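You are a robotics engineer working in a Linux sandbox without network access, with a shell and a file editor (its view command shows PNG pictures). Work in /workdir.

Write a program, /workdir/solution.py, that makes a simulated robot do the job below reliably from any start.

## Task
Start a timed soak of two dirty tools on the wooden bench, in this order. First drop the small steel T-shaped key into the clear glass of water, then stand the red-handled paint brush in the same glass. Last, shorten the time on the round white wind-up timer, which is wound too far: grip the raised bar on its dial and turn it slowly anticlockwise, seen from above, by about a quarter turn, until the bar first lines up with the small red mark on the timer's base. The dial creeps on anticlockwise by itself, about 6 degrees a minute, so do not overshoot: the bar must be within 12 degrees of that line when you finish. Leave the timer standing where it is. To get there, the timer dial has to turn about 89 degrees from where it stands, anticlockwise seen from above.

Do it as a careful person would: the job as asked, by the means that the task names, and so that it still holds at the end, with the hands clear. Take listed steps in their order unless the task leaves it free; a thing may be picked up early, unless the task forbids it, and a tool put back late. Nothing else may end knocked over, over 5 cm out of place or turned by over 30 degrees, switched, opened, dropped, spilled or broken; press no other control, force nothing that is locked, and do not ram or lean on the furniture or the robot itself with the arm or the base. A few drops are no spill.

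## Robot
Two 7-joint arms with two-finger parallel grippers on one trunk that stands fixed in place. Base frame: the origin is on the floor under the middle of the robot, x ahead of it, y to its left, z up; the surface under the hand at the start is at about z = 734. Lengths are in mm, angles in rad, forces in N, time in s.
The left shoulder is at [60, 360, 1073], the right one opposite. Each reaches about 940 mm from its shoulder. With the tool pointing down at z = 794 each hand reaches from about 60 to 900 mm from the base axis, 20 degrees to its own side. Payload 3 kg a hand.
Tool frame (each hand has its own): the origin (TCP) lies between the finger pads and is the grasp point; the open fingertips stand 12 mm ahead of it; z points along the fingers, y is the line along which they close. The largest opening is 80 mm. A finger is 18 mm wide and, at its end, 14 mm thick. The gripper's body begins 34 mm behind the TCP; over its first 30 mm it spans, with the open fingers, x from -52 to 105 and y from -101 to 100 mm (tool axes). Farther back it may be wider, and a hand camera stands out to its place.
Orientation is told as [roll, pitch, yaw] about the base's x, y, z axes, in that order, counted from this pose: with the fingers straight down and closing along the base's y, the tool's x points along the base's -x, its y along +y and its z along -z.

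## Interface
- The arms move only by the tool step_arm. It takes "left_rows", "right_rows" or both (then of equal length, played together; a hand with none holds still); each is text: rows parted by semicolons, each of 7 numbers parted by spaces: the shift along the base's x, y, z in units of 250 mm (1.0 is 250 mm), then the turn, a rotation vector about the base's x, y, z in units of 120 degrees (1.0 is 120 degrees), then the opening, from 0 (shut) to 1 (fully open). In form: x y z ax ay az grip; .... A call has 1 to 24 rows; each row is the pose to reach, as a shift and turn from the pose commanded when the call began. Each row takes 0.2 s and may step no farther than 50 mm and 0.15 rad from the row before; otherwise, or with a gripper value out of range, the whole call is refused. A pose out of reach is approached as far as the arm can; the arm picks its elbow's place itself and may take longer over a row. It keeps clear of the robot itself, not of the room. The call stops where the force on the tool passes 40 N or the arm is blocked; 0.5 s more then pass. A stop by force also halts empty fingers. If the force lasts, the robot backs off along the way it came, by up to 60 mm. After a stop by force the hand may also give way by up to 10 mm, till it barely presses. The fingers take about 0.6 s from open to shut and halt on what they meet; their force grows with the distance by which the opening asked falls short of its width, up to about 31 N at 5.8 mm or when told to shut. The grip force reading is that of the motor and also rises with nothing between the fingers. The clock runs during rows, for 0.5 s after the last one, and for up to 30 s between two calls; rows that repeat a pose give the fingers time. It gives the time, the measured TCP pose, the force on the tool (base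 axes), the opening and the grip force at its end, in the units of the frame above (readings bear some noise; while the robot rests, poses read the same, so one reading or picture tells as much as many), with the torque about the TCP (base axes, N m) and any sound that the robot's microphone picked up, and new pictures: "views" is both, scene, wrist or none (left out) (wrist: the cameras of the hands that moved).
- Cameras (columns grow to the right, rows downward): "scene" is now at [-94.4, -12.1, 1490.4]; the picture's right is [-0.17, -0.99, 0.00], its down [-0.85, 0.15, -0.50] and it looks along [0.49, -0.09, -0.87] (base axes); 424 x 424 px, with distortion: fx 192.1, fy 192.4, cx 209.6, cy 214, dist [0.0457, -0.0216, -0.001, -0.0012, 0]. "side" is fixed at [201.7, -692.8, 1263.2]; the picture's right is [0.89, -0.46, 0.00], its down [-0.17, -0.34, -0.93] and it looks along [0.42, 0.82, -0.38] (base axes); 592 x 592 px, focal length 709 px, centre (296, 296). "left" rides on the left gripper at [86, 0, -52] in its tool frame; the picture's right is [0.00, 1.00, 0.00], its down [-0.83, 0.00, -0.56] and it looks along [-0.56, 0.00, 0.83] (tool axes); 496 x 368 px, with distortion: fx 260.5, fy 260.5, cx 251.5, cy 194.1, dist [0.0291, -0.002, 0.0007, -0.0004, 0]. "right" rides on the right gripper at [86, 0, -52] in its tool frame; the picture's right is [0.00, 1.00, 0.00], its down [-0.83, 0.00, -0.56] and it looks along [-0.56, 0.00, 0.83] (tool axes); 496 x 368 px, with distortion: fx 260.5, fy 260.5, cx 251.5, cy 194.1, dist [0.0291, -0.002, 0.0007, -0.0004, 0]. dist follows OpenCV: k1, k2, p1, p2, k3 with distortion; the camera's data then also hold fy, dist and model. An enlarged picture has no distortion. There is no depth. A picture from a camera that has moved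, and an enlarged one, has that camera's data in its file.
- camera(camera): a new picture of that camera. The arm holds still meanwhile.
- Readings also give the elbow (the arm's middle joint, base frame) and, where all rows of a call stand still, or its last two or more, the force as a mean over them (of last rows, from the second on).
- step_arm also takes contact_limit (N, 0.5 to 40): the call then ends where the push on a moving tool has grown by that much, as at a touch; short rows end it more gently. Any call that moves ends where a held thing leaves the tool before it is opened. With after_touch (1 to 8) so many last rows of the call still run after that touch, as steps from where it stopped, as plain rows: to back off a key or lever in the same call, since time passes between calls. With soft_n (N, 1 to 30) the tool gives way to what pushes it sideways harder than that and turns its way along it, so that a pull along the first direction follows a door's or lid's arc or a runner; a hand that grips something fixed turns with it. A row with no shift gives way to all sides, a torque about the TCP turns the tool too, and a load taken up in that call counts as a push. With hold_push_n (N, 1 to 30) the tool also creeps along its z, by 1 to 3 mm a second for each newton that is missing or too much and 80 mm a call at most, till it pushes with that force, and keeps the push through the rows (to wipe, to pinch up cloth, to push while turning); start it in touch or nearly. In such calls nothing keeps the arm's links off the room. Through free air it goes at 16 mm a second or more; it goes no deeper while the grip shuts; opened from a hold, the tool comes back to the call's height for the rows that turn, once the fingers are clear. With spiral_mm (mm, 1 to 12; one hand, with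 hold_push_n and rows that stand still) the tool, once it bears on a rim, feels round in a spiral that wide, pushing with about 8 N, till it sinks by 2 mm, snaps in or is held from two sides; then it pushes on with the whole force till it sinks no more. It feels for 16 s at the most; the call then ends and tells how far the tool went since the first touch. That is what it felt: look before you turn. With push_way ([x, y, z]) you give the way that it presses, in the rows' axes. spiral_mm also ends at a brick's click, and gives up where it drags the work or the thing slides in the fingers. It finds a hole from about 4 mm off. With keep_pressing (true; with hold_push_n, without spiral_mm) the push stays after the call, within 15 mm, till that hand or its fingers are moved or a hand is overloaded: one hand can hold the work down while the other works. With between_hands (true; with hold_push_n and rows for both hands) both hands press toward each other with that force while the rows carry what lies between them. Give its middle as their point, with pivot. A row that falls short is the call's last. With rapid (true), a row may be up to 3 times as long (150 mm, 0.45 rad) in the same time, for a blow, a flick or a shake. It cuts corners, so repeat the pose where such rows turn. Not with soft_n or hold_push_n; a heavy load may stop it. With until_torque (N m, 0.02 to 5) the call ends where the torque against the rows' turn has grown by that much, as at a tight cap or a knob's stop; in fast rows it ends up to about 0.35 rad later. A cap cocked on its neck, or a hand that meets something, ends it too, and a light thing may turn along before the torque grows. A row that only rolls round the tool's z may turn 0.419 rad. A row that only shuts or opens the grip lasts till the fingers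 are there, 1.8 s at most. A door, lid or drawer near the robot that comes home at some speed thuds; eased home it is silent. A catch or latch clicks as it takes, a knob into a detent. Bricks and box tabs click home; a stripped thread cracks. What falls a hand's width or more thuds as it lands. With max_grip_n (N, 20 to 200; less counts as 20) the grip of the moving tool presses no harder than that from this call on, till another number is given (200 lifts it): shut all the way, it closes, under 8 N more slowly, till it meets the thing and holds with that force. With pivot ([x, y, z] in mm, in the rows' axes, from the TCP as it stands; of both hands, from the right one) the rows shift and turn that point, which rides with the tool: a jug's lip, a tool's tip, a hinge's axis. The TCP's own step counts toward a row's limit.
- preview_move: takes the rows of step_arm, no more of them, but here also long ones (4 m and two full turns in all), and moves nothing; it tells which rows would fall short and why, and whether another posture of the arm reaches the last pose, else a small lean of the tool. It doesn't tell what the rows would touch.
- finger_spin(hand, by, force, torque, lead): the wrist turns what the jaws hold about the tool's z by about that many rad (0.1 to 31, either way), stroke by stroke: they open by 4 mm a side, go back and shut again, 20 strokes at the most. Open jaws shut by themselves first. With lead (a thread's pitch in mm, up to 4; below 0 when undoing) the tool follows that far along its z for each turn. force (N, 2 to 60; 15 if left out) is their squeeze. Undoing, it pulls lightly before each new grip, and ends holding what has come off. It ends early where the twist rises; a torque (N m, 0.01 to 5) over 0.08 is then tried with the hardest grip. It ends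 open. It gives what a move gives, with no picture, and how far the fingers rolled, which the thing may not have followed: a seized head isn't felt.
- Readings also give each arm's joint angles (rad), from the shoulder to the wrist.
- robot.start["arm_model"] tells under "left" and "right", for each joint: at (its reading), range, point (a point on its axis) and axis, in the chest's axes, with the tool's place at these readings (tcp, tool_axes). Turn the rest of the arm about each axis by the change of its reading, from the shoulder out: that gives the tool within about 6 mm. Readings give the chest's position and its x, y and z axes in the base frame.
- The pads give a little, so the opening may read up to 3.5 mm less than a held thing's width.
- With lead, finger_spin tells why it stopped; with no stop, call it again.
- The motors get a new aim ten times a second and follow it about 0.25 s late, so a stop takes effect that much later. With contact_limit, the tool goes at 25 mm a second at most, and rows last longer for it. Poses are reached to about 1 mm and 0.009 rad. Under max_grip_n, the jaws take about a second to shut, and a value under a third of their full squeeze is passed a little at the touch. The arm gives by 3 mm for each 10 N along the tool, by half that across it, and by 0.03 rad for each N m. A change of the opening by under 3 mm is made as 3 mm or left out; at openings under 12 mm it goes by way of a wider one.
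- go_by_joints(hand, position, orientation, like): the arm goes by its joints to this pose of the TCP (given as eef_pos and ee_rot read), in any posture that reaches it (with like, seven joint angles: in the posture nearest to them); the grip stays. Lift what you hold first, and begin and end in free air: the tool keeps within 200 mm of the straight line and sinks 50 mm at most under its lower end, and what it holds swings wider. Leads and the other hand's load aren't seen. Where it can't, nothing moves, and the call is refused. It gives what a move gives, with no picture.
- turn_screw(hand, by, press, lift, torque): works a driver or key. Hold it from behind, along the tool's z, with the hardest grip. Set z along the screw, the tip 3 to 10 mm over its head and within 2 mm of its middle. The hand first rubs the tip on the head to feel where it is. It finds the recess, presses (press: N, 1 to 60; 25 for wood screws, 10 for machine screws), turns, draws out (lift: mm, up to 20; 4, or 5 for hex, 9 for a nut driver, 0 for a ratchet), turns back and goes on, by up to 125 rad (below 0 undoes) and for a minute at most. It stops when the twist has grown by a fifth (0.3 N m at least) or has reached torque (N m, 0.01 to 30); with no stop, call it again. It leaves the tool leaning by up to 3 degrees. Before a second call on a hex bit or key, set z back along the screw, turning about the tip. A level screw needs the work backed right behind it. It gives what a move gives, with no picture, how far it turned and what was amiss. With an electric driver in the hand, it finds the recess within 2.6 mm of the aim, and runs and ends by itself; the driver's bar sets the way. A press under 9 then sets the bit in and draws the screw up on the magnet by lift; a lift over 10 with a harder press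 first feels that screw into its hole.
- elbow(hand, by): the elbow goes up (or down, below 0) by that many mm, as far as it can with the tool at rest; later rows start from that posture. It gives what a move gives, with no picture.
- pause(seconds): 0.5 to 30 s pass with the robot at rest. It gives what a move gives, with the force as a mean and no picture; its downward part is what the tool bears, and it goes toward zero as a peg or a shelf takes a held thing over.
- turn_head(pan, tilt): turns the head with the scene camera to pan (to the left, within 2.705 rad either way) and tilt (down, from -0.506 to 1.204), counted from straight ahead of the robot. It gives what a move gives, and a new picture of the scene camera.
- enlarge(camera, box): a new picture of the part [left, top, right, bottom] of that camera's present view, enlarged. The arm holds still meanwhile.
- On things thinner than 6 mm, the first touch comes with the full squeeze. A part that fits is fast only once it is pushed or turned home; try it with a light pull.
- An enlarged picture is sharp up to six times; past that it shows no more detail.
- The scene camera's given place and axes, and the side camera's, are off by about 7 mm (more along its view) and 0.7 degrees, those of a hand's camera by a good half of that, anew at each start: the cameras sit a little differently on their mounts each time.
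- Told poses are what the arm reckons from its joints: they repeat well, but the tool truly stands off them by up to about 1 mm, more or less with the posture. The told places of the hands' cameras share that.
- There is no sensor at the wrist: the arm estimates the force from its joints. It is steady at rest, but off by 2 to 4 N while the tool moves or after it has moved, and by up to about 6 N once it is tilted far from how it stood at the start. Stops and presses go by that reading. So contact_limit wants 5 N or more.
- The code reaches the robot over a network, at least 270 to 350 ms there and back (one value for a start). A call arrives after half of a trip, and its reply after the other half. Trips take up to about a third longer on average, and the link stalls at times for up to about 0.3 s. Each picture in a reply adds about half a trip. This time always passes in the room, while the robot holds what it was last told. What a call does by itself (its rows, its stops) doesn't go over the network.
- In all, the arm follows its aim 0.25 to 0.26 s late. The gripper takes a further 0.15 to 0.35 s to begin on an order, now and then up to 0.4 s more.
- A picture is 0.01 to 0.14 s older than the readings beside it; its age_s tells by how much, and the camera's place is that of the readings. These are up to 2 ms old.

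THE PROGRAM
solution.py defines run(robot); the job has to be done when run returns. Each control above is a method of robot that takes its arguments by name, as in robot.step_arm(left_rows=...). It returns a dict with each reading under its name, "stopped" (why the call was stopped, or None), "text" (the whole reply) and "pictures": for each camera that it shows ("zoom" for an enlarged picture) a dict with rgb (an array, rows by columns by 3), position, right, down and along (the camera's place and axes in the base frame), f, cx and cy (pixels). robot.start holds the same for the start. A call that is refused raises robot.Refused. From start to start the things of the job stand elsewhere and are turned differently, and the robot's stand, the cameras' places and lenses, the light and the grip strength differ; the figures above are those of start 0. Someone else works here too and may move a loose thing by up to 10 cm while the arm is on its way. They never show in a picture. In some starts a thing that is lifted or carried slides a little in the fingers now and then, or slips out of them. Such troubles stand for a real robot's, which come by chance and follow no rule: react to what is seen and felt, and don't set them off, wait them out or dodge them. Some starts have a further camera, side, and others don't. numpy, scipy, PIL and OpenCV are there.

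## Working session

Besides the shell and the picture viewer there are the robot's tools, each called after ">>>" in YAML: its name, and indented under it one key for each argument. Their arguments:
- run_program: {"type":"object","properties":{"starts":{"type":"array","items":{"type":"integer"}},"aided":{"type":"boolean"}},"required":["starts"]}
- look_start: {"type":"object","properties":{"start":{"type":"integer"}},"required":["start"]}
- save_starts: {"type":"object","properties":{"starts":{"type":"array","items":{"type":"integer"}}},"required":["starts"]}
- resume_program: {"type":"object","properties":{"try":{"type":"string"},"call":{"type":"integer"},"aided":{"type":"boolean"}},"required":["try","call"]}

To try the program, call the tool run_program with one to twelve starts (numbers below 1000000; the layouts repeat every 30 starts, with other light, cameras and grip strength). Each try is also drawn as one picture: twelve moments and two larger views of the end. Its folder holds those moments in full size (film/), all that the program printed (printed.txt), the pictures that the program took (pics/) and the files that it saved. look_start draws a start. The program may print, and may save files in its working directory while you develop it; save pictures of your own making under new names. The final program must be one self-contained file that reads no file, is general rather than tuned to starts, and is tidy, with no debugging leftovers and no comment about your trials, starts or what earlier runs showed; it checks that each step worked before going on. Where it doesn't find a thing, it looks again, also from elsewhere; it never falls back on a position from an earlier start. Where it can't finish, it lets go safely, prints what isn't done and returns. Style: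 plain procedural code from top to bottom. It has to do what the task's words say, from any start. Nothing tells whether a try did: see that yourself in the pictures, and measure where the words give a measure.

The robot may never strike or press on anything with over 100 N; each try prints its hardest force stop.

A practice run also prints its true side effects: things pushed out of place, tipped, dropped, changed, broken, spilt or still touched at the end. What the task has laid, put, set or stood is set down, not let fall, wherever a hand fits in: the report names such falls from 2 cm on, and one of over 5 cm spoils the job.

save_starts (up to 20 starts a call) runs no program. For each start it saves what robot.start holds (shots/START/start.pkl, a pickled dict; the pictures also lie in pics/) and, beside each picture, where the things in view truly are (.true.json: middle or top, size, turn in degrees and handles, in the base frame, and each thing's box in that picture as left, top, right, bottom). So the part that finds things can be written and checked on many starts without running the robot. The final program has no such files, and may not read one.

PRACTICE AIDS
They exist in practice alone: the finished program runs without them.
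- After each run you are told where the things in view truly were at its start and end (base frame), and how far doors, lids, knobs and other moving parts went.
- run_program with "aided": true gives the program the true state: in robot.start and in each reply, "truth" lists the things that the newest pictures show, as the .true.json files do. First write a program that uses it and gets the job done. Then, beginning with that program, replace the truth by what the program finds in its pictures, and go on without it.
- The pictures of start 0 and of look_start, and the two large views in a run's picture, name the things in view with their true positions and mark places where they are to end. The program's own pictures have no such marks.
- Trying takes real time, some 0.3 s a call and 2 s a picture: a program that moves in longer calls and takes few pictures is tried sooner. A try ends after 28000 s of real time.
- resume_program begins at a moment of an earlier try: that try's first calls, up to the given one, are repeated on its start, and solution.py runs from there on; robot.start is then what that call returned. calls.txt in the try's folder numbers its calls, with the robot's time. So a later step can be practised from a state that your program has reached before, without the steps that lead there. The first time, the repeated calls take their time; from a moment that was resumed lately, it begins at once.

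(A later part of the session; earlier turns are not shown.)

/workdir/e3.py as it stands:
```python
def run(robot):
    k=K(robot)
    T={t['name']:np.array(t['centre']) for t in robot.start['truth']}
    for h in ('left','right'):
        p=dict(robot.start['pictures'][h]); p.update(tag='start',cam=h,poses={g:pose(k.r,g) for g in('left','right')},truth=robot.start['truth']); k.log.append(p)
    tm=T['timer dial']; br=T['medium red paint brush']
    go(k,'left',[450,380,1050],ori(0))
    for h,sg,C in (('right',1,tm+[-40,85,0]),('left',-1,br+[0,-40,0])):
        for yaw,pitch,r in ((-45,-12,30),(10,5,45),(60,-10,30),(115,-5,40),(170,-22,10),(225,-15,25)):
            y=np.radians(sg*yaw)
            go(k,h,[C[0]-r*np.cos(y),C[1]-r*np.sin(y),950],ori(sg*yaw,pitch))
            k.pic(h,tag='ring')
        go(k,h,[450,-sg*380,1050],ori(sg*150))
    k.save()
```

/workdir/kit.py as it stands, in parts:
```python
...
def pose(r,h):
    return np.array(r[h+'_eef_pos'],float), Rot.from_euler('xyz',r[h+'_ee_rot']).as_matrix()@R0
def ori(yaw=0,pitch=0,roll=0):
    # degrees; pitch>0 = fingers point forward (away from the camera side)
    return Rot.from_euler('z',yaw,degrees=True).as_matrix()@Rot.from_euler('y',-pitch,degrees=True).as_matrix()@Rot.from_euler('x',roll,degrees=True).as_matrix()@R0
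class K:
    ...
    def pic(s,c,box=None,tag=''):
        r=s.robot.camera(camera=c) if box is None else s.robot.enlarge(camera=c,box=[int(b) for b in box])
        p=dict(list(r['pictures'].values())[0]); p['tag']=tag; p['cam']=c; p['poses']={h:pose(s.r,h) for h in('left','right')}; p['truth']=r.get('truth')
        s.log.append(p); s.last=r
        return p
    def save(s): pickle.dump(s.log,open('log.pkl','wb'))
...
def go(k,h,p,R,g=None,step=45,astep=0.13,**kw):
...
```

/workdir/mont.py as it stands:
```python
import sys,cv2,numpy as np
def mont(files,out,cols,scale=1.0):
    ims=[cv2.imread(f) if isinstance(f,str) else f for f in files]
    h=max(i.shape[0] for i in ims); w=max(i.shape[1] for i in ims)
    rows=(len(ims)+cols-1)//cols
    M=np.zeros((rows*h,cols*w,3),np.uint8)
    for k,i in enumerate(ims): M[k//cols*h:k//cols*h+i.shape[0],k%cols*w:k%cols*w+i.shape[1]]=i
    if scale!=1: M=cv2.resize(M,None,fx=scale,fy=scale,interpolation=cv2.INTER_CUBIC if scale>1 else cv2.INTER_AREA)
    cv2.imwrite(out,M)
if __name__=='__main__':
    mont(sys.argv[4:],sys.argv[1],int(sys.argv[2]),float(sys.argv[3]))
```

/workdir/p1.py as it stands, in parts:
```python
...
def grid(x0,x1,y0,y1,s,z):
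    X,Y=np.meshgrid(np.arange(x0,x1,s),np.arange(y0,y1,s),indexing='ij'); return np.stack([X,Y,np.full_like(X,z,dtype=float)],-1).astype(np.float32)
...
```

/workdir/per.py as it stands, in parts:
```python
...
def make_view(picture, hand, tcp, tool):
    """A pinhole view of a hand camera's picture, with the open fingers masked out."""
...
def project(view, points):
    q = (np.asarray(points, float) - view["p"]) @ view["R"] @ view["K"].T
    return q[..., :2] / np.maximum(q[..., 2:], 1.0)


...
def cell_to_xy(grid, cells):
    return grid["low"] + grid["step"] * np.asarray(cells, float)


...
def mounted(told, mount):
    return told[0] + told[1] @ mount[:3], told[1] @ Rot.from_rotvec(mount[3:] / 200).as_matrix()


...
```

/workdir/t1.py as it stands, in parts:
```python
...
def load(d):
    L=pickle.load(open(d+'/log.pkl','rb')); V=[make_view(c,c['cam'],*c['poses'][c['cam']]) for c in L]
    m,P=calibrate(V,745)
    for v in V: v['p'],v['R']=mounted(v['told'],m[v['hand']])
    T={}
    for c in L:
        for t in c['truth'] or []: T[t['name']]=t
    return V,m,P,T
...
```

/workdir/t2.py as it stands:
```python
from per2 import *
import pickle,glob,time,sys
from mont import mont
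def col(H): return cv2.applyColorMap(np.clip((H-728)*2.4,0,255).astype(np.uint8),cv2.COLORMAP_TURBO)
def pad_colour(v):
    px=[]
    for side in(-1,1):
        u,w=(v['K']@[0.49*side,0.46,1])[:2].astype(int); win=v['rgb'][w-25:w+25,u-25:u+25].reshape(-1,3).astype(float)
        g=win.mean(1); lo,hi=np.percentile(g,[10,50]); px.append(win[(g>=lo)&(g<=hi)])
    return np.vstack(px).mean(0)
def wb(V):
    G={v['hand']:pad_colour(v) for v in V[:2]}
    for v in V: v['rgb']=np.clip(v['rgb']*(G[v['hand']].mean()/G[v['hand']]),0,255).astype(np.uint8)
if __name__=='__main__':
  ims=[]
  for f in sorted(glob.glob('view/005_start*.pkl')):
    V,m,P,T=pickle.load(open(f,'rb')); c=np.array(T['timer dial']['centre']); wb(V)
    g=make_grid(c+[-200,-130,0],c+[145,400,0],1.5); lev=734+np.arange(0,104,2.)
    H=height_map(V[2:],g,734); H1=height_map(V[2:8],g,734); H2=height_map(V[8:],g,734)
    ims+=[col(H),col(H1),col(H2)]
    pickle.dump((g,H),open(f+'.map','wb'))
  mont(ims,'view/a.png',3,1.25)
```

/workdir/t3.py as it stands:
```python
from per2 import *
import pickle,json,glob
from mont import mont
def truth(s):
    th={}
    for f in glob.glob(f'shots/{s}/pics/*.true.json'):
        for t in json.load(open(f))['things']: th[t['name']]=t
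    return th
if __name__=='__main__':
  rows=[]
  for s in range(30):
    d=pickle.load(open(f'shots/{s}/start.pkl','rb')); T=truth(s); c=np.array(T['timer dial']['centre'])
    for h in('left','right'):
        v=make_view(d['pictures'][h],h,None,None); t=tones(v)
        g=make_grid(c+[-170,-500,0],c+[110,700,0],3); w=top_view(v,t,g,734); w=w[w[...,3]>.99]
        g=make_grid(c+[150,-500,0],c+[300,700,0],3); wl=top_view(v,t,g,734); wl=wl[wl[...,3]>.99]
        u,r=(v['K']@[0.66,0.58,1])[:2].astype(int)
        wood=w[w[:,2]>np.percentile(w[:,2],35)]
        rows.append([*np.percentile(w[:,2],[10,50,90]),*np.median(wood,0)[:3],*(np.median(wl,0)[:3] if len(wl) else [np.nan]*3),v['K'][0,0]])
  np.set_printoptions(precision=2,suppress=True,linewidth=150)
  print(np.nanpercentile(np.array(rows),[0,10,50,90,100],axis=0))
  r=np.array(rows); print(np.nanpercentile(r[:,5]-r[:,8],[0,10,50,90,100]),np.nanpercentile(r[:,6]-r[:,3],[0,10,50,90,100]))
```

View /workdir/view/a.png

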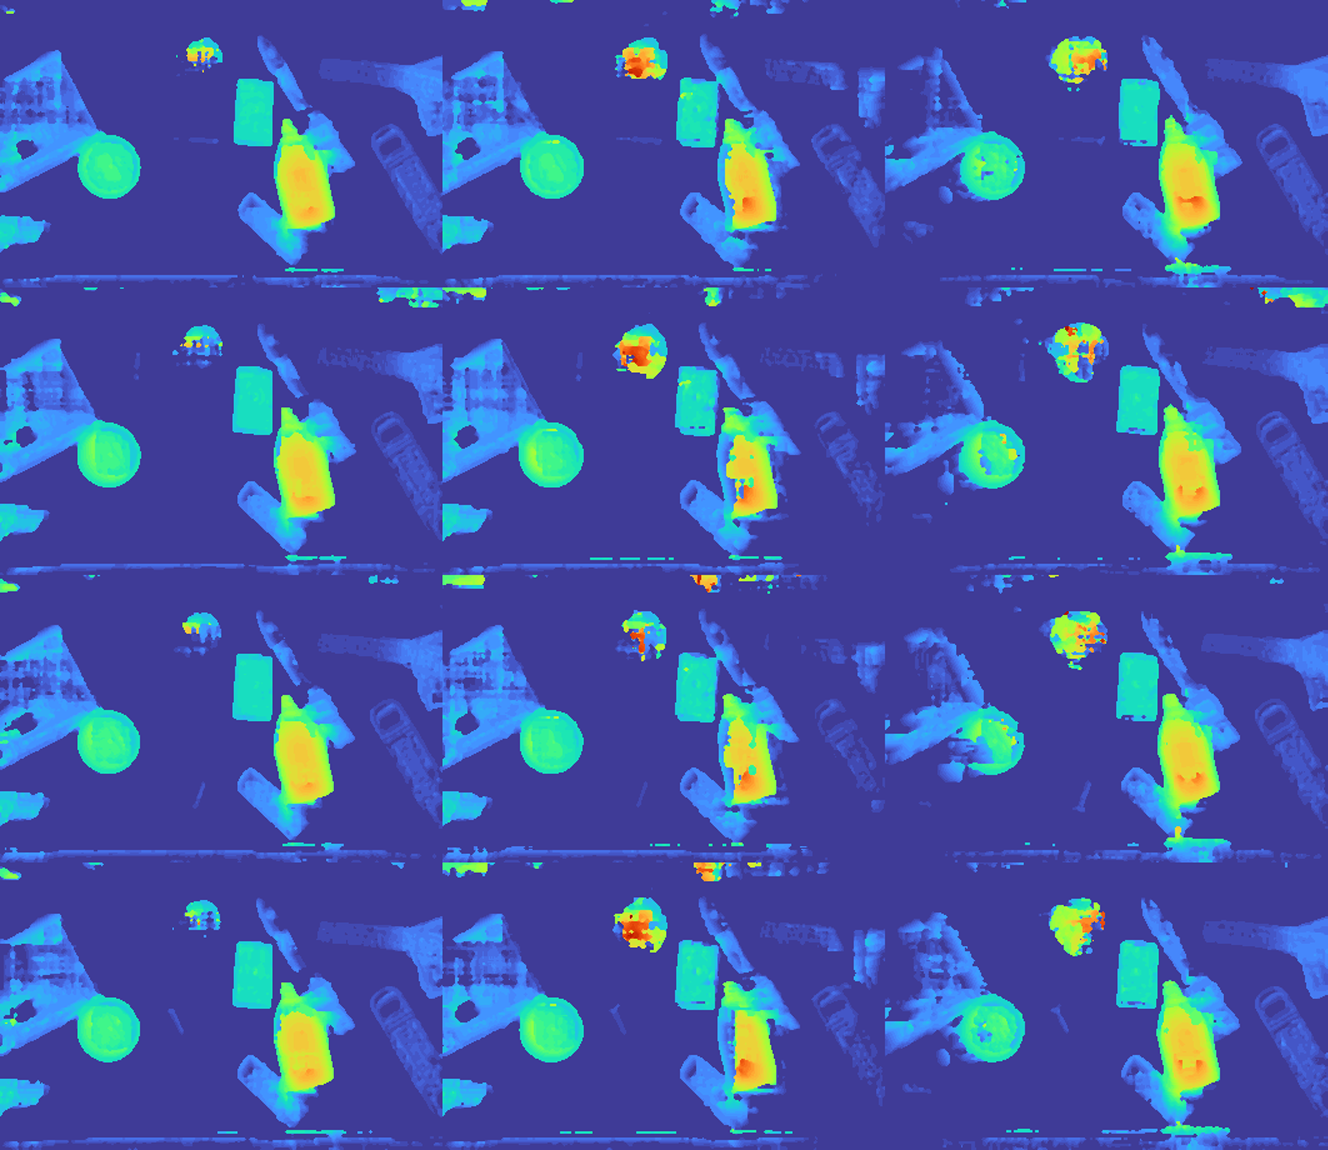

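```bash
cd /workdir; cat > plan.py <<'E'
from per2 import *
DOWN = np.diag([-1.0, 1.0, -1.0])


def block(low, high, step, top_low=None, top_high=None):
    """Points on a box's surface; with top_low and top_high its far end (least z) has other x and y bounds."""
    low, high = np.array(low, float), np.array(high, float)
    counts = np.maximum(2, np.ceil((high - low) / step).astype(int) + 1)
    f = np.stack(np.meshgrid(*[np.linspace(0, 1, n) for n in counts], indexing="ij"), -1).reshape(-1, 3)
    f = f[((f == 0) | (f == 1)).any(1)]
    points = low + f * (high - low)
    if top_low is not None:
        far = np.array(top_low) + f[:, :2] * (np.array(top_high) - top_low)
        points[:, :2] += (far - points[:, :2]) * (1 - f[:, 2:])
    return points


def hand_points():
    camera = block([-12.5] * 3, [12.5] * 3, 7) @ Rot.from_euler("y", -34, degrees=True).as_matrix().T + [93, 0, -64]
    stalk = np.linspace([30, 0, -89], [82, 0, -68], 8)
    turn = np.linspace(0, 2 * np.pi, 24, endpoint=False)
    wrist = [np.c_[r * np.cos(turn), r * np.sin(turn), np.full(24, z)] for r, z in ((45, -108), (45, -140), (50, -180), (55, -220), (55, -260))]
    return np.vstack([block([-19, -103, -100], [19, 101, -34], [8, 7, 11], [-33, -103], [33, 101]),
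                      block([-52, -17, -81], [-29, 17, -44], 8), camera, stalk, *wrist,
                      block([-8, -111, -125], [8, -100, -80], 15), block([-62, 20, -140], [20, 88, -112], 25)])


def finger_points(opening):
    one = np.vstack([block([-9, 0, -6], [9, 14, 10], [6, 7, 8]), block([-10.5, 4, -23], [10.5, 14, -6], 8, [-10.5, 10], [10.5, 25]),
                     block([-10.5, 10, -34], [10.5, 25, -23], 8)]) + [0, opening / 2, 0]
    return np.vstack([one, one * [1, -1, 1]])
HAND=hand_points()

def field(heights, grid, bench_z):
    """Distance to the nearest thing that stands out of the bench, on a 3-D grid."""
    levels = bench_z + np.arange(0, 130, grid["step"])
    solid = (heights[..., None] >= levels) & (heights[..., None] > bench_z + 4)
    return (ndi.distance_transform_edt(~solid) * grid["step"] - 0.5 * grid["step"]).astype(np.float32)


def room(scene, points):
    cells = np.round((points - np.float32([*scene["grid"]["low"], scene["z"]])) / scene["grid"]["step"]).astype(np.int32)
    cells = np.clip(cells, 0, np.array(scene["field"].shape, np.int32) - 1)
    things = scene["field"][cells[..., 0], cells[..., 1], cells[..., 2]]
    out = np.hypot(points[..., 0] - scene["glass"][0], points[..., 1] - scene["glass"][1]) - 40
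    over = points[..., 2] - scene["z"] - 92
    glass = np.hypot(np.maximum(out, 0), np.maximum(over, 0)) + np.minimum(np.maximum(out, over), 0)
    return np.stack([things.min(-1), glass.min(-1), (scene["wall"] - points[..., 0]).min(-1)],-1)


def reach_left(hand, tcp, tool):
    """How far (mm) the wrist is inside the arm's reach, and how far (rad) its last joint is from a stop."""
    side = 1 if hand == "left" else -1
    to_wrist = tcp - 207 * tool[..., 2] - [60, 360 * side, 1073]
    z = tool[..., 2]
    across = to_wrist - (to_wrist * z).sum(-1, keepdims=True) * z
    across /= np.linalg.norm(across, axis=-1, keepdims=True)
    turn = side * np.arctan2((across * tool[..., 1]).sum(-1), -(across * tool[..., 0]).sum(-1))
    return 719 - np.linalg.norm(to_wrist - 88 * across, axis=-1), np.abs((-turn + 0.785) % (2 * np.pi) - np.pi) - 0.28
E
cat > t5.py <<'E'
from plan import *
from t3 import truth
import pickle,itertools,sys,time
g0,H0=pickle.load(open('view/005_start1.pkl.map','rb')); T1=truth(1)
XY=cell_to_xy(g0,np.moveaxis(np.indices(g0['shape']),0,-1)); H0=H0.copy()
H0[np.linalg.norm(XY-T1['glass tumbler']['centre'][:2],axis=2)<46]=734; H0[XY[...,0]<545]=734; H0[XY[...,0]>825]=734
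H0[np.linalg.norm(XY-T1['small steel t key']['centre'][:2],axis=2)<36]=734
H0=np.where(H0>738,ndi.grey_closing(H0,15),H0)
d=np.array([np.cos(np.radians(31)),np.sin(np.radians(31))]); n=np.array([-d[1],d[0]]); rel=XY-(np.array(T1['medium red paint brush']['centre'][:2])-97.5*d)
Hb=H0.copy(); Hb[(np.abs(rel@n)<13)&(rel@d<110)&(H0<754)]=734
Fk=field(H0,g0,734); Fb=field(Hb,g0,734)
def scene(s,F):
    T=truth(s); sh=np.array(T['timer dial']['centre'][:2])-T1['timer dial']['centre'][:2]
    return dict(grid=dict(g0,low=g0['low']+sh),z=734,field=F,glass=T['glass tumbler']['centre'][:2],wall=841+sh[0]),T
def ev(S,xy,yaw,pitch,op,roll=0):
    R=Rot.from_euler('XYZ'.lower(),np.c_[roll+0*yaw,-pitch,yaw],degrees=True).as_matrix()@DOWN
    b=np.radians(pitch); z=735+4+8*np.cos(b)+5*np.abs(np.sin(b))
    P=np.c_[xy,z]; out=[]
    for a in range(0,len(P),300):
        B=(HAND@R[a:a+300].swapaxes(1,2)+P[a:a+300,None]).astype(np.float32); Fi=(finger_points(op)@R[a:a+300].swapaxes(1,2)+P[a:a+300,None]).astype(np.float32)
        out.append(np.c_[room(S,B),B[...,2].min(1)-734,room(S,Fi).min(1)])
    return np.vstack(out),P,R
if __name__=='__main__':
  np.set_printoptions(precision=0,suppress=True,linewidth=170)
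  for s in range(30):
    S,T=scene(s,Fk); k=T['small steel t key']; a=np.radians(k['yaw']); u=np.array([np.cos(a),np.sin(a)]); c=np.array(k['centre'][:2])
    res=[]
    for name,ss,ths,op in (('A',(-5,3,11),range(-40,41,10),26),('B',(0,),(80,90,100),78)):
        C=np.array(list(itertools.product(ss,ths,(0,180),range(-45,46,9))),float)
        E,P,R=ev(S,c+C[:,:1]*u,k['yaw']+C[:,1]+C[:,2],C[:,3],op)
        rc=np.array([np.minimum(reach_left(h,P,R)[0]-15,100*reach_left(h,P,R)[1]) for h in('left','right')])
        sc=np.minimum(E.min(1),12)-0.003*(C[:,1]-(90 if name=='B' else 0))**2-0.003*C[:,3]**2-100*(rc.max(0)<0)
        i=sc.argmax(); res.append(f'{name} {sc[i]:5.1f} {C[i]} {E[i]} {rc[:,i]}')
    print(s,' | '.join(res))
E
python3 t5.py
```

```text
0 A   4.6 [  3. -40.   0.  -9.] [13. 10. 47. 44. 11.] [65. 99.] | B  -1.0 [ 0. 90.  0.  9.] [-1.  6. 35. 44. -1.] [ 42. 102.]
1 A   1.1 [ 11. -20.   0. -27.] [ 4.  5. 71. 30.  6.] [-23.  95.] | B  -1.4 [  0.  90. 180. -27.] [  1.   8. 138.  30.  15.] [24. 23.]
2 A   7.0 [  3.  10. 180.   0.] [ 7. 15. 40. 47. 12.] [-21.   4.] | B  11.7 [  0. 100.   0.   0.] [21. 18. 17. 47. 22.] [-23.   1.]
3 A  11.8 [ 11.   0. 180.   9.] [17. 14. 44. 44. 25.] [32. 74.] | B   4.1 [ 0. 80.  0. -9.] [10.  7. 54. 44.  5.] [94. 55.]
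4 A   2.3 [ -5.  30. 180. -27.] [ 11.   8. 197.  30.   7.] [145.  43.] | B   5.2 [  0. 100. 180. -27.] [  8.   8. 138.  30.  16.] [46. 48.]
5 A  11.7 [ -5. -10.   0.   0.] [14. 18. 21. 47. 31.] [36. 93.] | B   7.3 [  0. 100. 180.   0.] [16.  8. 10. 47. 12.] [26. 96.]
6 A   9.3 [ 11. -30. 180.   0.] [15. 20. 38. 47. 28.] [34. 25.] | B -14.8 [  0.  80.   0. -45.] [-1. -8. 13.  9.  5.] [ 68. -97.]
7 A  11.8 [11.  0.  0.  9.] [ 23.  48. 189.  44.  12.] [82.  1.] | B  12.0 [ 0. 90.  0.  0.] [ 31.  53. 224.  47.  21.] [ 70. 166.]
8 A  10.6 [ -5. -20.   0.   9.] [12. 34. 15. 44. 23.] [38. 66.] | B  -5.8 [  0.  80. 180. -36.] [-1.  2. -2. 19.  7.] [ 61. -20.]
9 A  11.5 [ -5. -10.   0.  -9.] [14. 16. 55. 44. 20.] [ 34. -20.] | B   8.3 [ 0. 80.  0.  9.] [12. 22. 62. 44.  9.] [11. -7.]
10 A  11.5 [ 11. -10.   0.  -9.] [14. 15. 48. 44. 13.] [25. -1.] | B  -0.8 [ 0. 90.  0.  0.] [ 4.  0. 53. 47. -1.] [18. 29.]
11 A  11.7 [ 11. -10.   0.   0.] [13. 26. 39. 47. 18.] [64. 41.] | B   2.7 [  0.  80. 180. -36.] [ 7.  8.  7. 19. 21.] [ 59. -71.]
12 A   6.5 [-5. 30.  0. 27.] [ 14.  11. 213.  12.  14.] [ 53. 206.] | B   5.4 [ 0. 80.  0. 27.] [  8.  14. 157.  12.  31.] [-21. 245.]
13 A   1.6 [ 11. -10.   0. -18.] [13.  3. 93. 40. 10.] [  6. 110.] | B   1.3 [  0.  80. 180. -27.] [  4.   8. 138.  30.   8.] [43. -8.]
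14 A   2.7 [ 11. -30.   0. -18.] [ 9.  6. 83. 40. 16.] [ -2. 100.] | B   3.4 [  0. 100.   0.  18.] [ 10.   5. 102.  29.  11.] [  0. 158.]
15 A  11.7 [ -5.  10. 180.   0.] [13. 18. 23. 47. 25.] [25. -3.] | B   5.6 [  0. 100. 180.  -9.] [28.  8.  6. 44. 24.] [-17.   0.]
16 A  11.7 [ 11. -10. 180.   0.] [15. 13. 37. 47. 13.] [ 64. 106.] | B -14.3 [  0.  80.   0. -45.] [-1. -8. 11.  9.  2.] [ 73. -30.]
17 A  12.0 [ -5.   0. 180.   0.] [12. 21. 28. 47. 21.] [-11.  13.] | B  -3.0 [  0. 100.   0.  18.] [ 3. -2. -1. 29. 14.] [34. 14.]
18 A  -2.8 [11. 40.  0. 27.] [ 4. 30. 20. 12. 18.] [-22.   2.] | B -20.6 [  0.  80. 180. -45.] [ -1.   1. -14.   9.  16.] [-73.   3.]
19 A  11.8 [-5.  0.  0.  9.] [13. 20. 27. 44. 22.] [21. 17.] | B  12.0 [ 0. 90.  0.  0.] [25. 18. 29. 47. 25.] [31. 52.]
20 A   8.6 [ -5. -10. 180. -18.] [11. 10. 37. 40. 20.] [ 37. -50.] | B   0.8 [  0.  80. 180.   9.] [ 7.  2. 41. 44.  1.] [  2. -18.]
21 A  11.7 [ -5. -10.   0.   0.] [17. 33. 26. 47. 26.] [31. 53.] | B   4.4 [ 0. 80.  0.  0.] [14.  5. 25. 47.  5.] [93. 20.]
22 A   8.4 [11. 20.  0. -9.] [10. 12. 48. 44. 22.] [54.  9.] | B   4.9 [  0. 100. 180. -18.] [10.  8. 34. 40.  6.] [21. 50.]
23 A   9.5 [ 11.  10. 180.  27.] [ 29.  15. 250.  12.  18.] [ 75. 180.] | B   5.6 [  0.  80.   0. -36.] [ 10.  16. 173.  19.  23.] [16. 42.]
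24 A   9.3 [-5. 30.  0.  0.] [12. 16. 43. 47. 15.] [37. 46.] | B  -3.5 [  0. 100.   0.  27.] [-1. -1.  4. 12. 21.] [-44.  45.]
25 A  -3.0 [ -5.  40. 180. -27.] [ 4.  8. 30. 30.  6.] [-28.  58.] | B  -3.2 [ 0. 80.  0. 27.] [ 4.  5.  9. 12. -1.] [-23.   3.]
26 A   5.4 [ 11.  30.   0. -36.] [ 19.  16. 234.  19.  13.] [175.  76.] | B   7.8 [  0.  80.   0. -36.] [ 19.  16. 177.  19.  25.] [74. 19.]
27 A   4.8 [ -5.  20. 180.   0.] [11.  7. 67. 47.  6.] [39. 32.] | B  -4.9 [  0.  80.   0. -36.] [-1. -0. 53. 19. 11.] [17. 29.]
28 A  10.7 [ -5. -20.   0.   0.] [14. 12. 44. 47. 13.] [40. 26.] | B  11.5 [  0.  80. 180.   9.] [16. 22. 36. 44. 23.] [ 8. 38.]
29 A   9.0 [-5. 30.  0.  9.] [12. 20. 20. 44. 22.] [11. 13.] | B -14.9 [  0. 100.   0. -45.] [-1. -9. 12.  9.  6.] [-93.  58.]
```

```bash
cd /workdir; cat > t6.py <<'E'
from t5 import *
np.set_printoptions(precision=0,suppress=True,linewidth=170)
for s in (0,2,5,9,11,15,20,29):
    S,T=scene(s,Fb); k=T['medium red paint brush']; c=np.array(k['centre'][:2])-97.5*d
    C=np.array(list(itertools.product(range(15,100,6),range(-35,36,5),(0,180),range(-45,46,5))),float)
    E,P,R=ev(S,c+C[:,:1]*d,k['yaw']+C[:,1]+C[:,2],C[:,3],34)
    rc=np.array([np.minimum(reach_left(h,P,R)[0]-15,100*reach_left(h,P,R)[1]) for h in('left','right')])
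    fw=C[:,3]*np.where(C[:,2]==0,1,-1)
    print(s)
    for nm,pen in (('any',0.003*C[:,1]**2+0.003*C[:,3]**2),('smallth',0.02*C[:,1]**2),('fwd',0.003*C[:,1]**2+100*(fw<20)),('vert',0.003*C[:,1]**2+100*(fw<0)),('max',0)):
        sc=np.minimum(E.min(1),12)-pen-100*(rc.max(0)<0)
        i=sc.argmax(); print(f'  {nm} {sc[i]:5.1f} {C[i]} {E[i]} {rc[:,i]}')
E
python3 t6.py
```

```text
0
  any   1.2 [ 15.  30.   0. -10.] [ 11.   5. 156.  44.   4.] [ 48. 148.]
  smallth  -0.8 [ 27.   0.   0. -45.] [-1.  3. 59.  9. -1.] [115.   1.]
  fwd  -0.8 [93.  0.  0. 20.] [  8.  -0. 145.  25.  -1.] [ 82. 157.]
  vert  -0.8 [63.  0.  0.  0.] [ 14.   0. 148.  47.  -1.] [ 98. 133.]
  max   5.4 [ 15.  35. 180.  15.] [ 11.   6. 155.  34.   5.] [213.   9.]
2
  any   1.2 [ 15.  30.   0. -10.] [ 11.   5. 156.  44.   4.] [63. 41.]
  smallth  -0.8 [ 27.   0.   0. -45.] [-1.  3. 59.  9. -1.] [  40. -108.]
  fwd  -0.8 [93.  0.  0. 20.] [  8.  -0. 145.  25.  -1.] [98. 51.]
  vert  -0.8 [63.  0.  0.  0.] [ 14.   0. 148.  47.  -1.] [113.  25.]
  max   5.4 [ 15.  35. 180.  15.] [ 11.   6. 155.  34.   5.] [149.   5.]
5
  any   4.3 [15. 20.  0. -5.] [ 14.  11. 164.  46.   6.] [ 60. 163.]
  smallth   3.5 [ 15.   5.   0. -25.] [  7.   5. 130.  32.   4.] [100.  89.]
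  fwd  -0.8 [75.  0.  0. 20.] [  8.  -1. 161.  25.  -1.] [ 79. 174.]
  vert   2.9 [15. 35.  0. 10.] [ 16.   7. 170.  43.   7.] [ 20. 205.]
  max   6.6 [15. 35.  0. 10.] [ 16.   7. 170.  43.   7.] [ 20. 205.]
9
  any   7.1 [ 15.   5.   0. -15.] [ 11.   9. 163.  42.   8.] [115. -12.]
  smallth   7.4 [ 15.   5.   0. -15.] [ 11.   9. 163.  42.   8.] [115. -12.]
  fwd  -0.8 [63.  0.  0. 20.] [ 12.   1. 171.  25.  -1.] [101.  49.]
  vert   4.4 [15. 20.  0.  0.] [ 16.   9. 170.  47.   6.] [79. 41.]
  max   7.9 [ 15.   5.   0. -15.] [ 11.   9. 163.  42.   8.] [115. -12.]
11
  any   6.0 [15. 15.  0. -5.] [ 14.   8. 168.  46.   7.] [89. 61.]
  smallth   6.0 [ 15.   5.   0. -15.] [ 11.   6. 163.  42.   8.] [112.  25.]
  fwd  -0.8 [69.  0.  0. 20.] [  9.   4. 166.  25.  -1.] [98. 80.]
  vert   4.4 [15. 20.  0.  0.] [ 16.   6. 170.  47.   6.] [75. 78.]
  max   6.8 [15. 15.  0. -5.] [ 14.   8. 168.  46.   7.] [89. 61.]
15
  any   7.4 [ 15.  10. 180.   5.] [ 14.   8. 173.  46.   8.] [161.  55.]
  smallth   7.5 [ 15.   5.   0. -15.] [ 11.  11. 163.  42.   8.] [112.  25.]
  fwd   1.3 [21. 30.  0. 20.] [ 17.   4. 172.  25.   4.] [ 39. 124.]
  vert   6.5 [15. 20.  0.  5.] [ 17.  10. 175.  46.   8.] [70. 93.]
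  max   8.0 [ 15.   5.   0. -15.] [ 11.  11. 163.  42.   8.] [112.  25.]
20
  any   4.3 [15. 20.  0. -5.] [ 14.  10. 164.  46.   6.] [83. 25.]
  smallth   3.2 [ 15.   5.   0. -30.] [  4.   5. 115.  27.   4.] [108. -70.]
  fwd   6.8 [ 15. -35. 180. -40.] [ 56.  10. 226.  15.  28.] [121. 101.]
  vert   6.8 [ 15. -35. 180. -40.] [ 56.  10. 226.  15.  28.] [121. 101.]
  max  10.5 [ 15. -35. 180. -40.] [ 56.  10. 226.  15.  28.] [121. 101.]
29
  any   3.1 [ 15. -35. 180. -40.] [ 56.  12. 226.  15.  28.] [141. 168.]
  smallth  -0.8 [ 27.   0.   0. -45.] [-1. -0. 59.  9. -1.] [ 87. -68.]
  fwd   7.9 [ 15. -35. 180. -40.] [ 56.  12. 226.  15.  28.] [141. 168.]
  vert   7.9 [ 15. -35. 180. -40.] [ 56.  12. 226.  15.  28.] [141. 168.]
  max  11.6 [ 15. -35. 180. -40.] [ 56.  12. 226.  15.  28.] [141. 168.]
```

```bash
cd /workdir; cat > t7.py <<'E'
from t2 import *
V,m,P,T=pickle.load(open('view/005_start0.pkl','rb'))
L=pickle.load(open('runs/003_start0/log.pkl','rb'))
W=[make_view(c,c['cam'],*c['poses'][c['cam']]) for c in L]
for v in W: v['p'],v['R']=mounted(v['told'],m[v['hand']])
def rect(v,z,o,ang,lim,s):
    d=np.array([np.cos(ang),np.sin(ang),0]); n=np.array([-d[1],d[0],0])
    A,B=np.meshgrid(np.arange(lim[0],lim[1],1/s),np.arange(lim[3],lim[2],-1/s))
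    uv=project(v,np.r_[o,z]+A[...,None]*d+B[...,None]*n).astype(np.float32)
    im=cv2.remap(v['rgb'][...,::-1].copy(),uv,None,cv2.INTER_CUBIC); ov=im.copy()
    for a in range(-300,300,10):
        x=int((a-lim[0])*s); y=int((lim[3]-a)*s)
        cv2.line(ov,(x,0),(x,2000),(0,255,255) if a%50==0 else (255,200,0)); cv2.line(ov,(0,y),(2000,y),(0,255,255) if a%50==0 else (255,200,0))
    return cv2.addWeighted(ov,.3,im,.7,0)
if __name__=='__main__':
    o=np.array([591,66])-97.5*np.array([np.cos(np.radians(31)),np.sin(np.radians(31))])
    mont([rect(W[13],742,o,np.radians(31),(-50,210,-70,70),5),rect(W[9],738,[636,-59],np.radians(86),(-40,40,-20,20),12)],'view/a.png',1)
E
python3 t7.py
```

```text
(no output)
```

View /workdir/view/a.png

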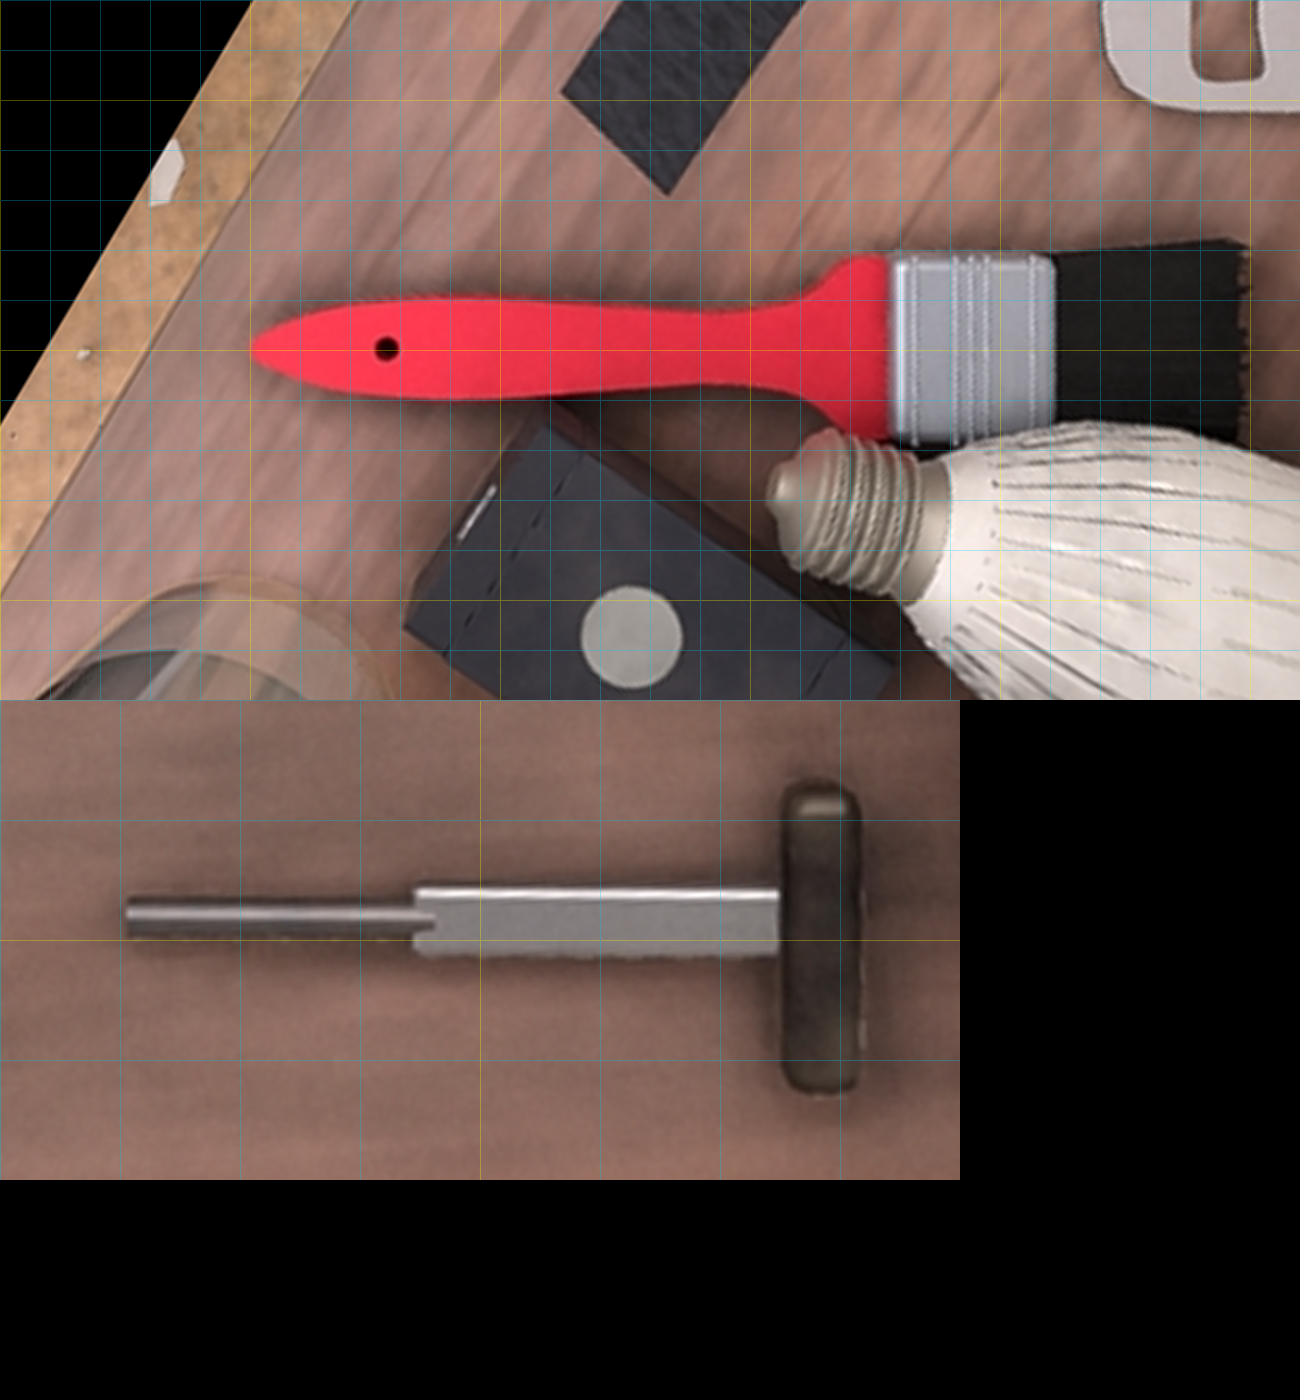

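```bash
cd /workdir; sed -i "s/^    print('go',h.*/    if k.r['stopped'] or np.linalg.norm(p1-p)>3: print('go',h,p.round(1),'err',(p1-p).round(1),'F',k.r[h+'_contact_force'],k.r['stopped'])/" kit.py
cat >> kit.py <<'E'
def tr(k,names,cam='scene'):
    r=k.robot.camera(camera=cam)
    for t in r['truth']:
        if any(n in t['name'] for n in names): print('   ',t['name'],t['centre'],t.get('yaw'),t.get('tilt'),t.get('now') or '')
E
cat > e4.py <<'E'
def run(robot):
    k=K(robot)
    go(k,'left',[450,380,1050],ori(0))
    go(k,'right',[475,-170,900],ori(90),g=0)
    go(k,'right',[475,-170,748],ori(90))
    go(k,'right',[475,-112,748],ori(90),step=5); print(pose(k.r,'right')[0],k.r['right_contact_force'])
    go(k,'right',[475,-170,748],ori(90)); go(k,'right',[450,-380,1000],ori(90))
    tr(k,['glass'])
    go(k,'left',[475,-170,900],ori(-90),g=0)
    go(k,'left',[475,-170,748],ori(-90))
    go(k,'left',[475,-104,748],ori(-90),step=5); print(pose(k.r,'left')[0],k.r['left_contact_force'])
    go(k,'left',[475,-170,748],ori(-90)); go(k,'left',[475,-170,900],ori(-90)); go(k,'left',[450,380,1000],ori(0))
    tr(k,['glass'])
    # tip height, and the box
    go(k,'right',[520,-170,800],ori(90))
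    go(k,'right',[520,-170,740],ori(90),contact_limit=5); print(pose(k.r,'right')[0],k.r['right_contact_force'])
    go(k,'right',[515,-170,800],ori(90))
    go(k,'right',[515,-170,800],ori(90,-65))
    go(k,'right',[515,-170,735],ori(90,-65),contact_limit=5); print(pose(k.r,'right')[0],k.r['right_contact_force'])
    go(k,'right',[515,-170,900],ori(90,-65))
E
cat > e5.py <<'E'
def run(robot):
    k=K(robot)
    T={t['name']:np.array(t['centre']) for t in robot.start['truth']}
    a=np.radians(31); d=np.array([np.cos(a),np.sin(a),0]); n=np.array([-d[1],d[0],0]); up=np.array([0,0,1.])
    H=T['medium red paint brush']-97.5*d; H[2]=734
    N=['brush','glass','bulb','black power','opener','strap']
    h='right'; R=ori(31+17,-12); p=H+24*d+14*up
    go(k,'left',H+[0,400,130],ori(-90,30))
    go(k,h,p+130*up,R,g=27)
    go(k,h,p+20*up,R,step=15); k.pic('left'); k.pic(h)
    go(k,h,p-3*up,R,contact_limit=5); q=pose(k.r,h)[0]; print('touch',q-p)
    go(k,h,q+1*up,R); tr(k,N,'left')
    go(k,h,q+1*up,R,g=0,max_grip_n=200); print(k.r[h+'_gripper_width'],k.r[h+'_grip_force'],k.r[h+'_contact_force']); tr(k,N,'left'); k.pic(h)
    go(k,h,q+20*up,R,step=5); print(k.r[h+'_gripper_width']); tr(k,N,'left')
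    go(k,h,q+150*up,R,step=15); print(k.r[h+'_gripper_width']); tr(k,N,'left'); k.pic(h)
    k.save()
E
cat kit.py e4.py > solution.py
```

```text
(no output)
```

>>> run_program:
  starts: [0]
  aided: true

```text
start 0: the program ran to its end; ended at 44 s after 20 calls; force stops 1, the hardest at 54 N; side effects: none; picture: runs/006_start0/film.png
truly, at the start (base frame, mm): small steel t key middle [636.0, -59.0, 738.0], turned 86.0 degrees; glass tumbler middle [545.0, -58.0, 780.0], turned -90.0 degrees; medium red paint brush middle [591.0, 66.0, 741.0], turned 31.0 degrees; timer dial middle [667.0, -163.0, 763.0], turned to 268.8 degrees (shut 0.0, open 330.0); black webbing strap middle [566.0, 212.0, 743.0], its own corners [[564.0, 84.0, 735.0], [556.0, 244.0, 747.0], [537.0, 268.0, 741.0], [534.0, 91.0, 735.0]], 88% lying open; pale grey light switch middle [577.0, 248.0, 740.0], turned -73.0 degrees; big led bulb middle [670.0, 65.0, 766.0], turned -76.0 degrees; brown capacitor middle [640.0, -265.0, 757.0], turned -64.0 degrees; brown capacitor middle [649.0, -260.0, 757.0], turned -63.0 degrees; blue bottle opener middle [696.0, 207.0, 736.0], turned -150.0 degrees; red perfume bottle middle [721.0, 279.0, 749.0], turned 35.0 degrees; keyboard power slider middle [626.0, -245.0, 751.0], slid to 0.0 (shut 0.0, open 5.0); green aaa battery middle [661.0, -250.0, 747.0], turned -63.0 degrees; grey aaa battery middle [641.0, -211.0, 747.0], turned -63.0 degrees; black keyboard middle [646.0, -321.0, 745.0], turned -63.0 degrees; round wind-up timer middle [667.0, -163.0, 747.0], turned -63.0 degrees
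truly, at the end (base frame, mm): small steel t key middle [636.0, -59.0, 738.0], turned 86.0 degrees; glass tumbler middle [548.0, -37.0, 780.0], turned -86.0 degrees; medium red paint brush middle [591.0, 67.0, 741.0], turned 31.0 degrees; timer dial middle [667.0, -163.0, 763.0], turned to 264.4 degrees (shut 0.0, open 330.0); keyboard battery spring middle [630.0, -189.0, 746.0], slid to 2.6 (shut 0.0, open 6.0); keyboard power slider middle [626.0, -245.0, 751.0], slid to 0.0 (shut 0.0, open 5.0); grey aaa battery middle [641.0, -211.0, 747.0], turned -63.0 degrees; round wind-up timer middle [667.0, -163.0, 747.0], turned -63.0 degrees; brown capacitor middle [640.0, -265.0, 757.0], turned -64.0 degrees; brown capacitor middle [649.0, -260.0, 757.0], turned -63.0 degrees; green aaa battery middle [661.0, -250.0, 747.0], turned -63.0 degrees; black power adapter middle [605.0, 15.0, 749.0], turned 172.0 degrees; black keyboard middle [646.0, -321.0, 745.0], turned -63.0 degrees; black aerial middle [520.0, 400.0, 740.0], turned -90.0 degrees; black and red screwdriver middle [611.0, -432.0, 749.0], turned -53.0 degrees; black lens carriage middle [748.0, -275.0, 748.0], turned -90.0 degrees
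truly, parts that move: timer dial turns from 0 (shut) to 330 (open) degrees: 268.8 at the start, 264.4 to 268.8 on the way, 264.4 at the end; keyboard power slider slides from 0 (shut) to 5 (open) mm: 0 at the start, 0 to 0 on the way, 0 at the end; carriage guide rod slides from 0 (shut) to 26 (open) mm: 0 at the start, 0 to 0 on the way, 0 at the end; keyboard battery spring slides from 0 (shut) to 6 (open) mm: 2.6 at the start, 2.6 to 2.6 on the way, 2.6 at the end
[ 475.4 -112.1  748.7] [1.7, -1.4, -0.4]
    glass tumbler [545.0, -54.0, 780.0] -89.0 0 
[ 474.5 -103.8  749.1] [-0.2, -1.0, 2.7]
    glass tumbler [544.0, -46.0, 780.0] -88.0 0 
go right [ 520. -170.  740.] err [-0.8 -0.3  6.5] F [3.4, 1.1, 1.8] stopped in row 2 (right hand): the force on the tool changed by as much as was asked; the commanded pose now lies on the row's line, as far along as the tool got
[ 519.2 -170.3  746.5] [3.4, 1.1, 1.8]
go right [ 515. -170.  800.] err [ 2.5  1.4 10.1] F [2.6, 1.8, 0.0] stopped in row 9 (right hand): the force on the tool passed its limit at 54 N (the readings are from after the stop); the commanded pose is now the measured one
go right [ 515. -170.  735.] err [ 3.  -0.8 59. ] F [1.5, -0.4, 0.7] stopped in row 2 (right hand): the force on the tool changed by as much as was asked; the commanded pose now lies on the row's line, as far along as the tool got
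[ 518.  -170.8  794. ] [1.5, -0.4, 0.7]
```

```bash
cd /workdir; cat kit.py e5.py > solution.py
```

```text
(no output)
```

>>> run_program:
  starts: [0]
  aided: true

```text
start 0: the program ran to its end; ended at 21 s after 16 calls; force stops 0; side effects: brush is still touched; picture: runs/007_start0/film.png
truly, at the start (base frame, mm): small steel t key middle [636.0, -59.0, 738.0], turned 86.0 degrees; glass tumbler middle [545.0, -58.0, 780.0], turned -90.0 degrees; medium red paint brush middle [591.0, 66.0, 741.0], turned 31.0 degrees; timer dial middle [667.0, -163.0, 763.0], turned to 268.8 degrees (shut 0.0, open 330.0); black webbing strap middle [566.0, 212.0, 743.0], its own corners [[564.0, 84.0, 735.0], [556.0, 244.0, 747.0], [537.0, 268.0, 741.0], [534.0, 91.0, 735.0]], 88% lying open; pale grey light switch middle [577.0, 248.0, 740.0], turned -73.0 degrees; big led bulb middle [670.0, 65.0, 766.0], turned -76.0 degrees; brown capacitor middle [640.0, -265.0, 757.0], turned -64.0 degrees; brown capacitor middle [649.0, -260.0, 757.0], turned -63.0 degrees; blue bottle opener middle [696.0, 207.0, 736.0], turned -150.0 degrees; red perfume bottle middle [721.0, 279.0, 749.0], turned 35.0 degrees; keyboard power slider middle [626.0, -245.0, 751.0], slid to 0.0 (shut 0.0, open 5.0); green aaa battery middle [661.0, -250.0, 747.0], turned -63.0 degrees; grey aaa battery middle [641.0, -211.0, 747.0], turned -63.0 degrees; black keyboard middle [646.0, -321.0, 745.0], turned -63.0 degrees; round wind-up timer middle [667.0, -163.0, 747.0], turned -63.0 degrees
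truly, at the end (base frame, mm): small steel t key middle [636.0, -59.0, 738.0], turned 86.0 degrees; glass tumbler middle [545.0, -58.0, 780.0], turned -90.0 degrees; medium red paint brush middle [577.0, 88.0, 891.0], turned 52.0 degrees; timer dial middle [667.0, -163.0, 763.0], turned to 266.8 degrees (shut 0.0, open 330.0); black aerial middle [520.0, 400.0, 740.0], turned -90.0 degrees; black power adapter middle [603.0, 11.0, 749.0], turned 176.0 degrees; white card insert middle [580.0, 560.0, 763.0], turned -167.0 degrees; black trim bar middle [638.0, 507.0, 741.0], turned -159.0 degrees; big led bulb middle [670.0, 67.0, 765.0], turned -76.0 degrees; round yellow sticker middle [696.0, 420.0, 762.0], its own corners [[685.0, 431.0, 762.0], [685.0, 409.0, 762.0], [711.0, 409.0, 762.0], [711.0, 431.0, 762.0]], 100% lying open; pale grey light switch middle [577.0, 248.0, 740.0], turned -73.0 degrees; white power adapter middle [696.0, 421.0, 748.0], turned -90.0 degrees; black webbing strap middle [566.0, 212.0, 743.0], its own corners [[564.0, 84.0, 735.0], [556.0, 245.0, 747.0], [537.0, 268.0, 741.0], [534.0, 91.0, 735.0]], 88% lying open; grey battery cover middle [740.0, 33.0, 741.0], turned -133.0 degrees; red perfume bottle middle [721.0, 279.0, 749.0], turned 35.0 degrees; round wind-up timer middle [667.0, -163.0, 747.0], turned -63.0 degrees
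truly, parts that move: timer dial turns from 0 (shut) to 330 (open) degrees: 268.8 at the start, 266.8 to 268.8 on the way, 266.8 at the end; keyboard power slider slides from 0 (shut) to 5 (open) mm: 0 at the start, 0 to 0 on the way, 0 at the end
go right [528.   28.1 745. ] err [-0.1 -0.2  4.4] F [3.8, 0.2, -0.4] stopped in row 1 (right hand): the force on the tool changed by as much as was asked; the commanded pose now lies on the row's line, as far along as the tool got
touch [-0.0982034  -0.24470149  1.4       ]
    glass tumbler [545.0, -58.0, 780.0] -90.0 0 
    medium red paint brush [591.0, 66.0, 741.0] 31.0 0 
    black power adapter [603.0, 11.0, 749.0] 176.0 0 
    big led bulb [670.0, 65.0, 766.0] -76.0 90 
    black webbing strap [566.0, 212.0, 743.0] None None 
    blue bottle opener [696.0, 207.0, 736.0] -150.0 0 
17.4 31.0 [3.6, 0.8, -0.2]
    glass tumbler [545.0, -58.0, 780.0] -90.0 0 
    medium red paint brush [577.0, 89.0, 742.0] 52.0 1 
    black power adapter [603.0, 11.0, 749.0] 176.0 0 
    big led bulb [670.0, 67.0, 765.0] -76.0 90 
    black webbing strap [566.0, 212.0, 743.0] None None 
    blue bottle opener [696.0, 207.0, 736.0] -150.0 0 
17.4
    glass tumbler [545.0, -58.0, 780.0] -90.0 0 
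    medium red paint brush [577.0, 88.0, 760.0] 52.0 1 
    black power adapter [603.0, 11.0, 749.0] 176.0 0 
    big led bulb [670.0, 67.0, 765.0] -76.0 90 
    black webbing strap [566.0, 212.0, 743.0] None None 
    blue bottle opener [696.0, 207.0, 736.0] -150.0 0 
17.4
    glass tumbler [545.0, -58.0, 780.0] -90.0 0 
    medium red paint brush [577.0, 88.0, 892.0] 52.0 1 
    black power adapter [603.0, 11.0, 749.0] 176.0 0 
    big led bulb [670.0, 67.0, 765.0] -76.0 90 
    black webbing strap [566.0, 212.0, 743.0] None None
```

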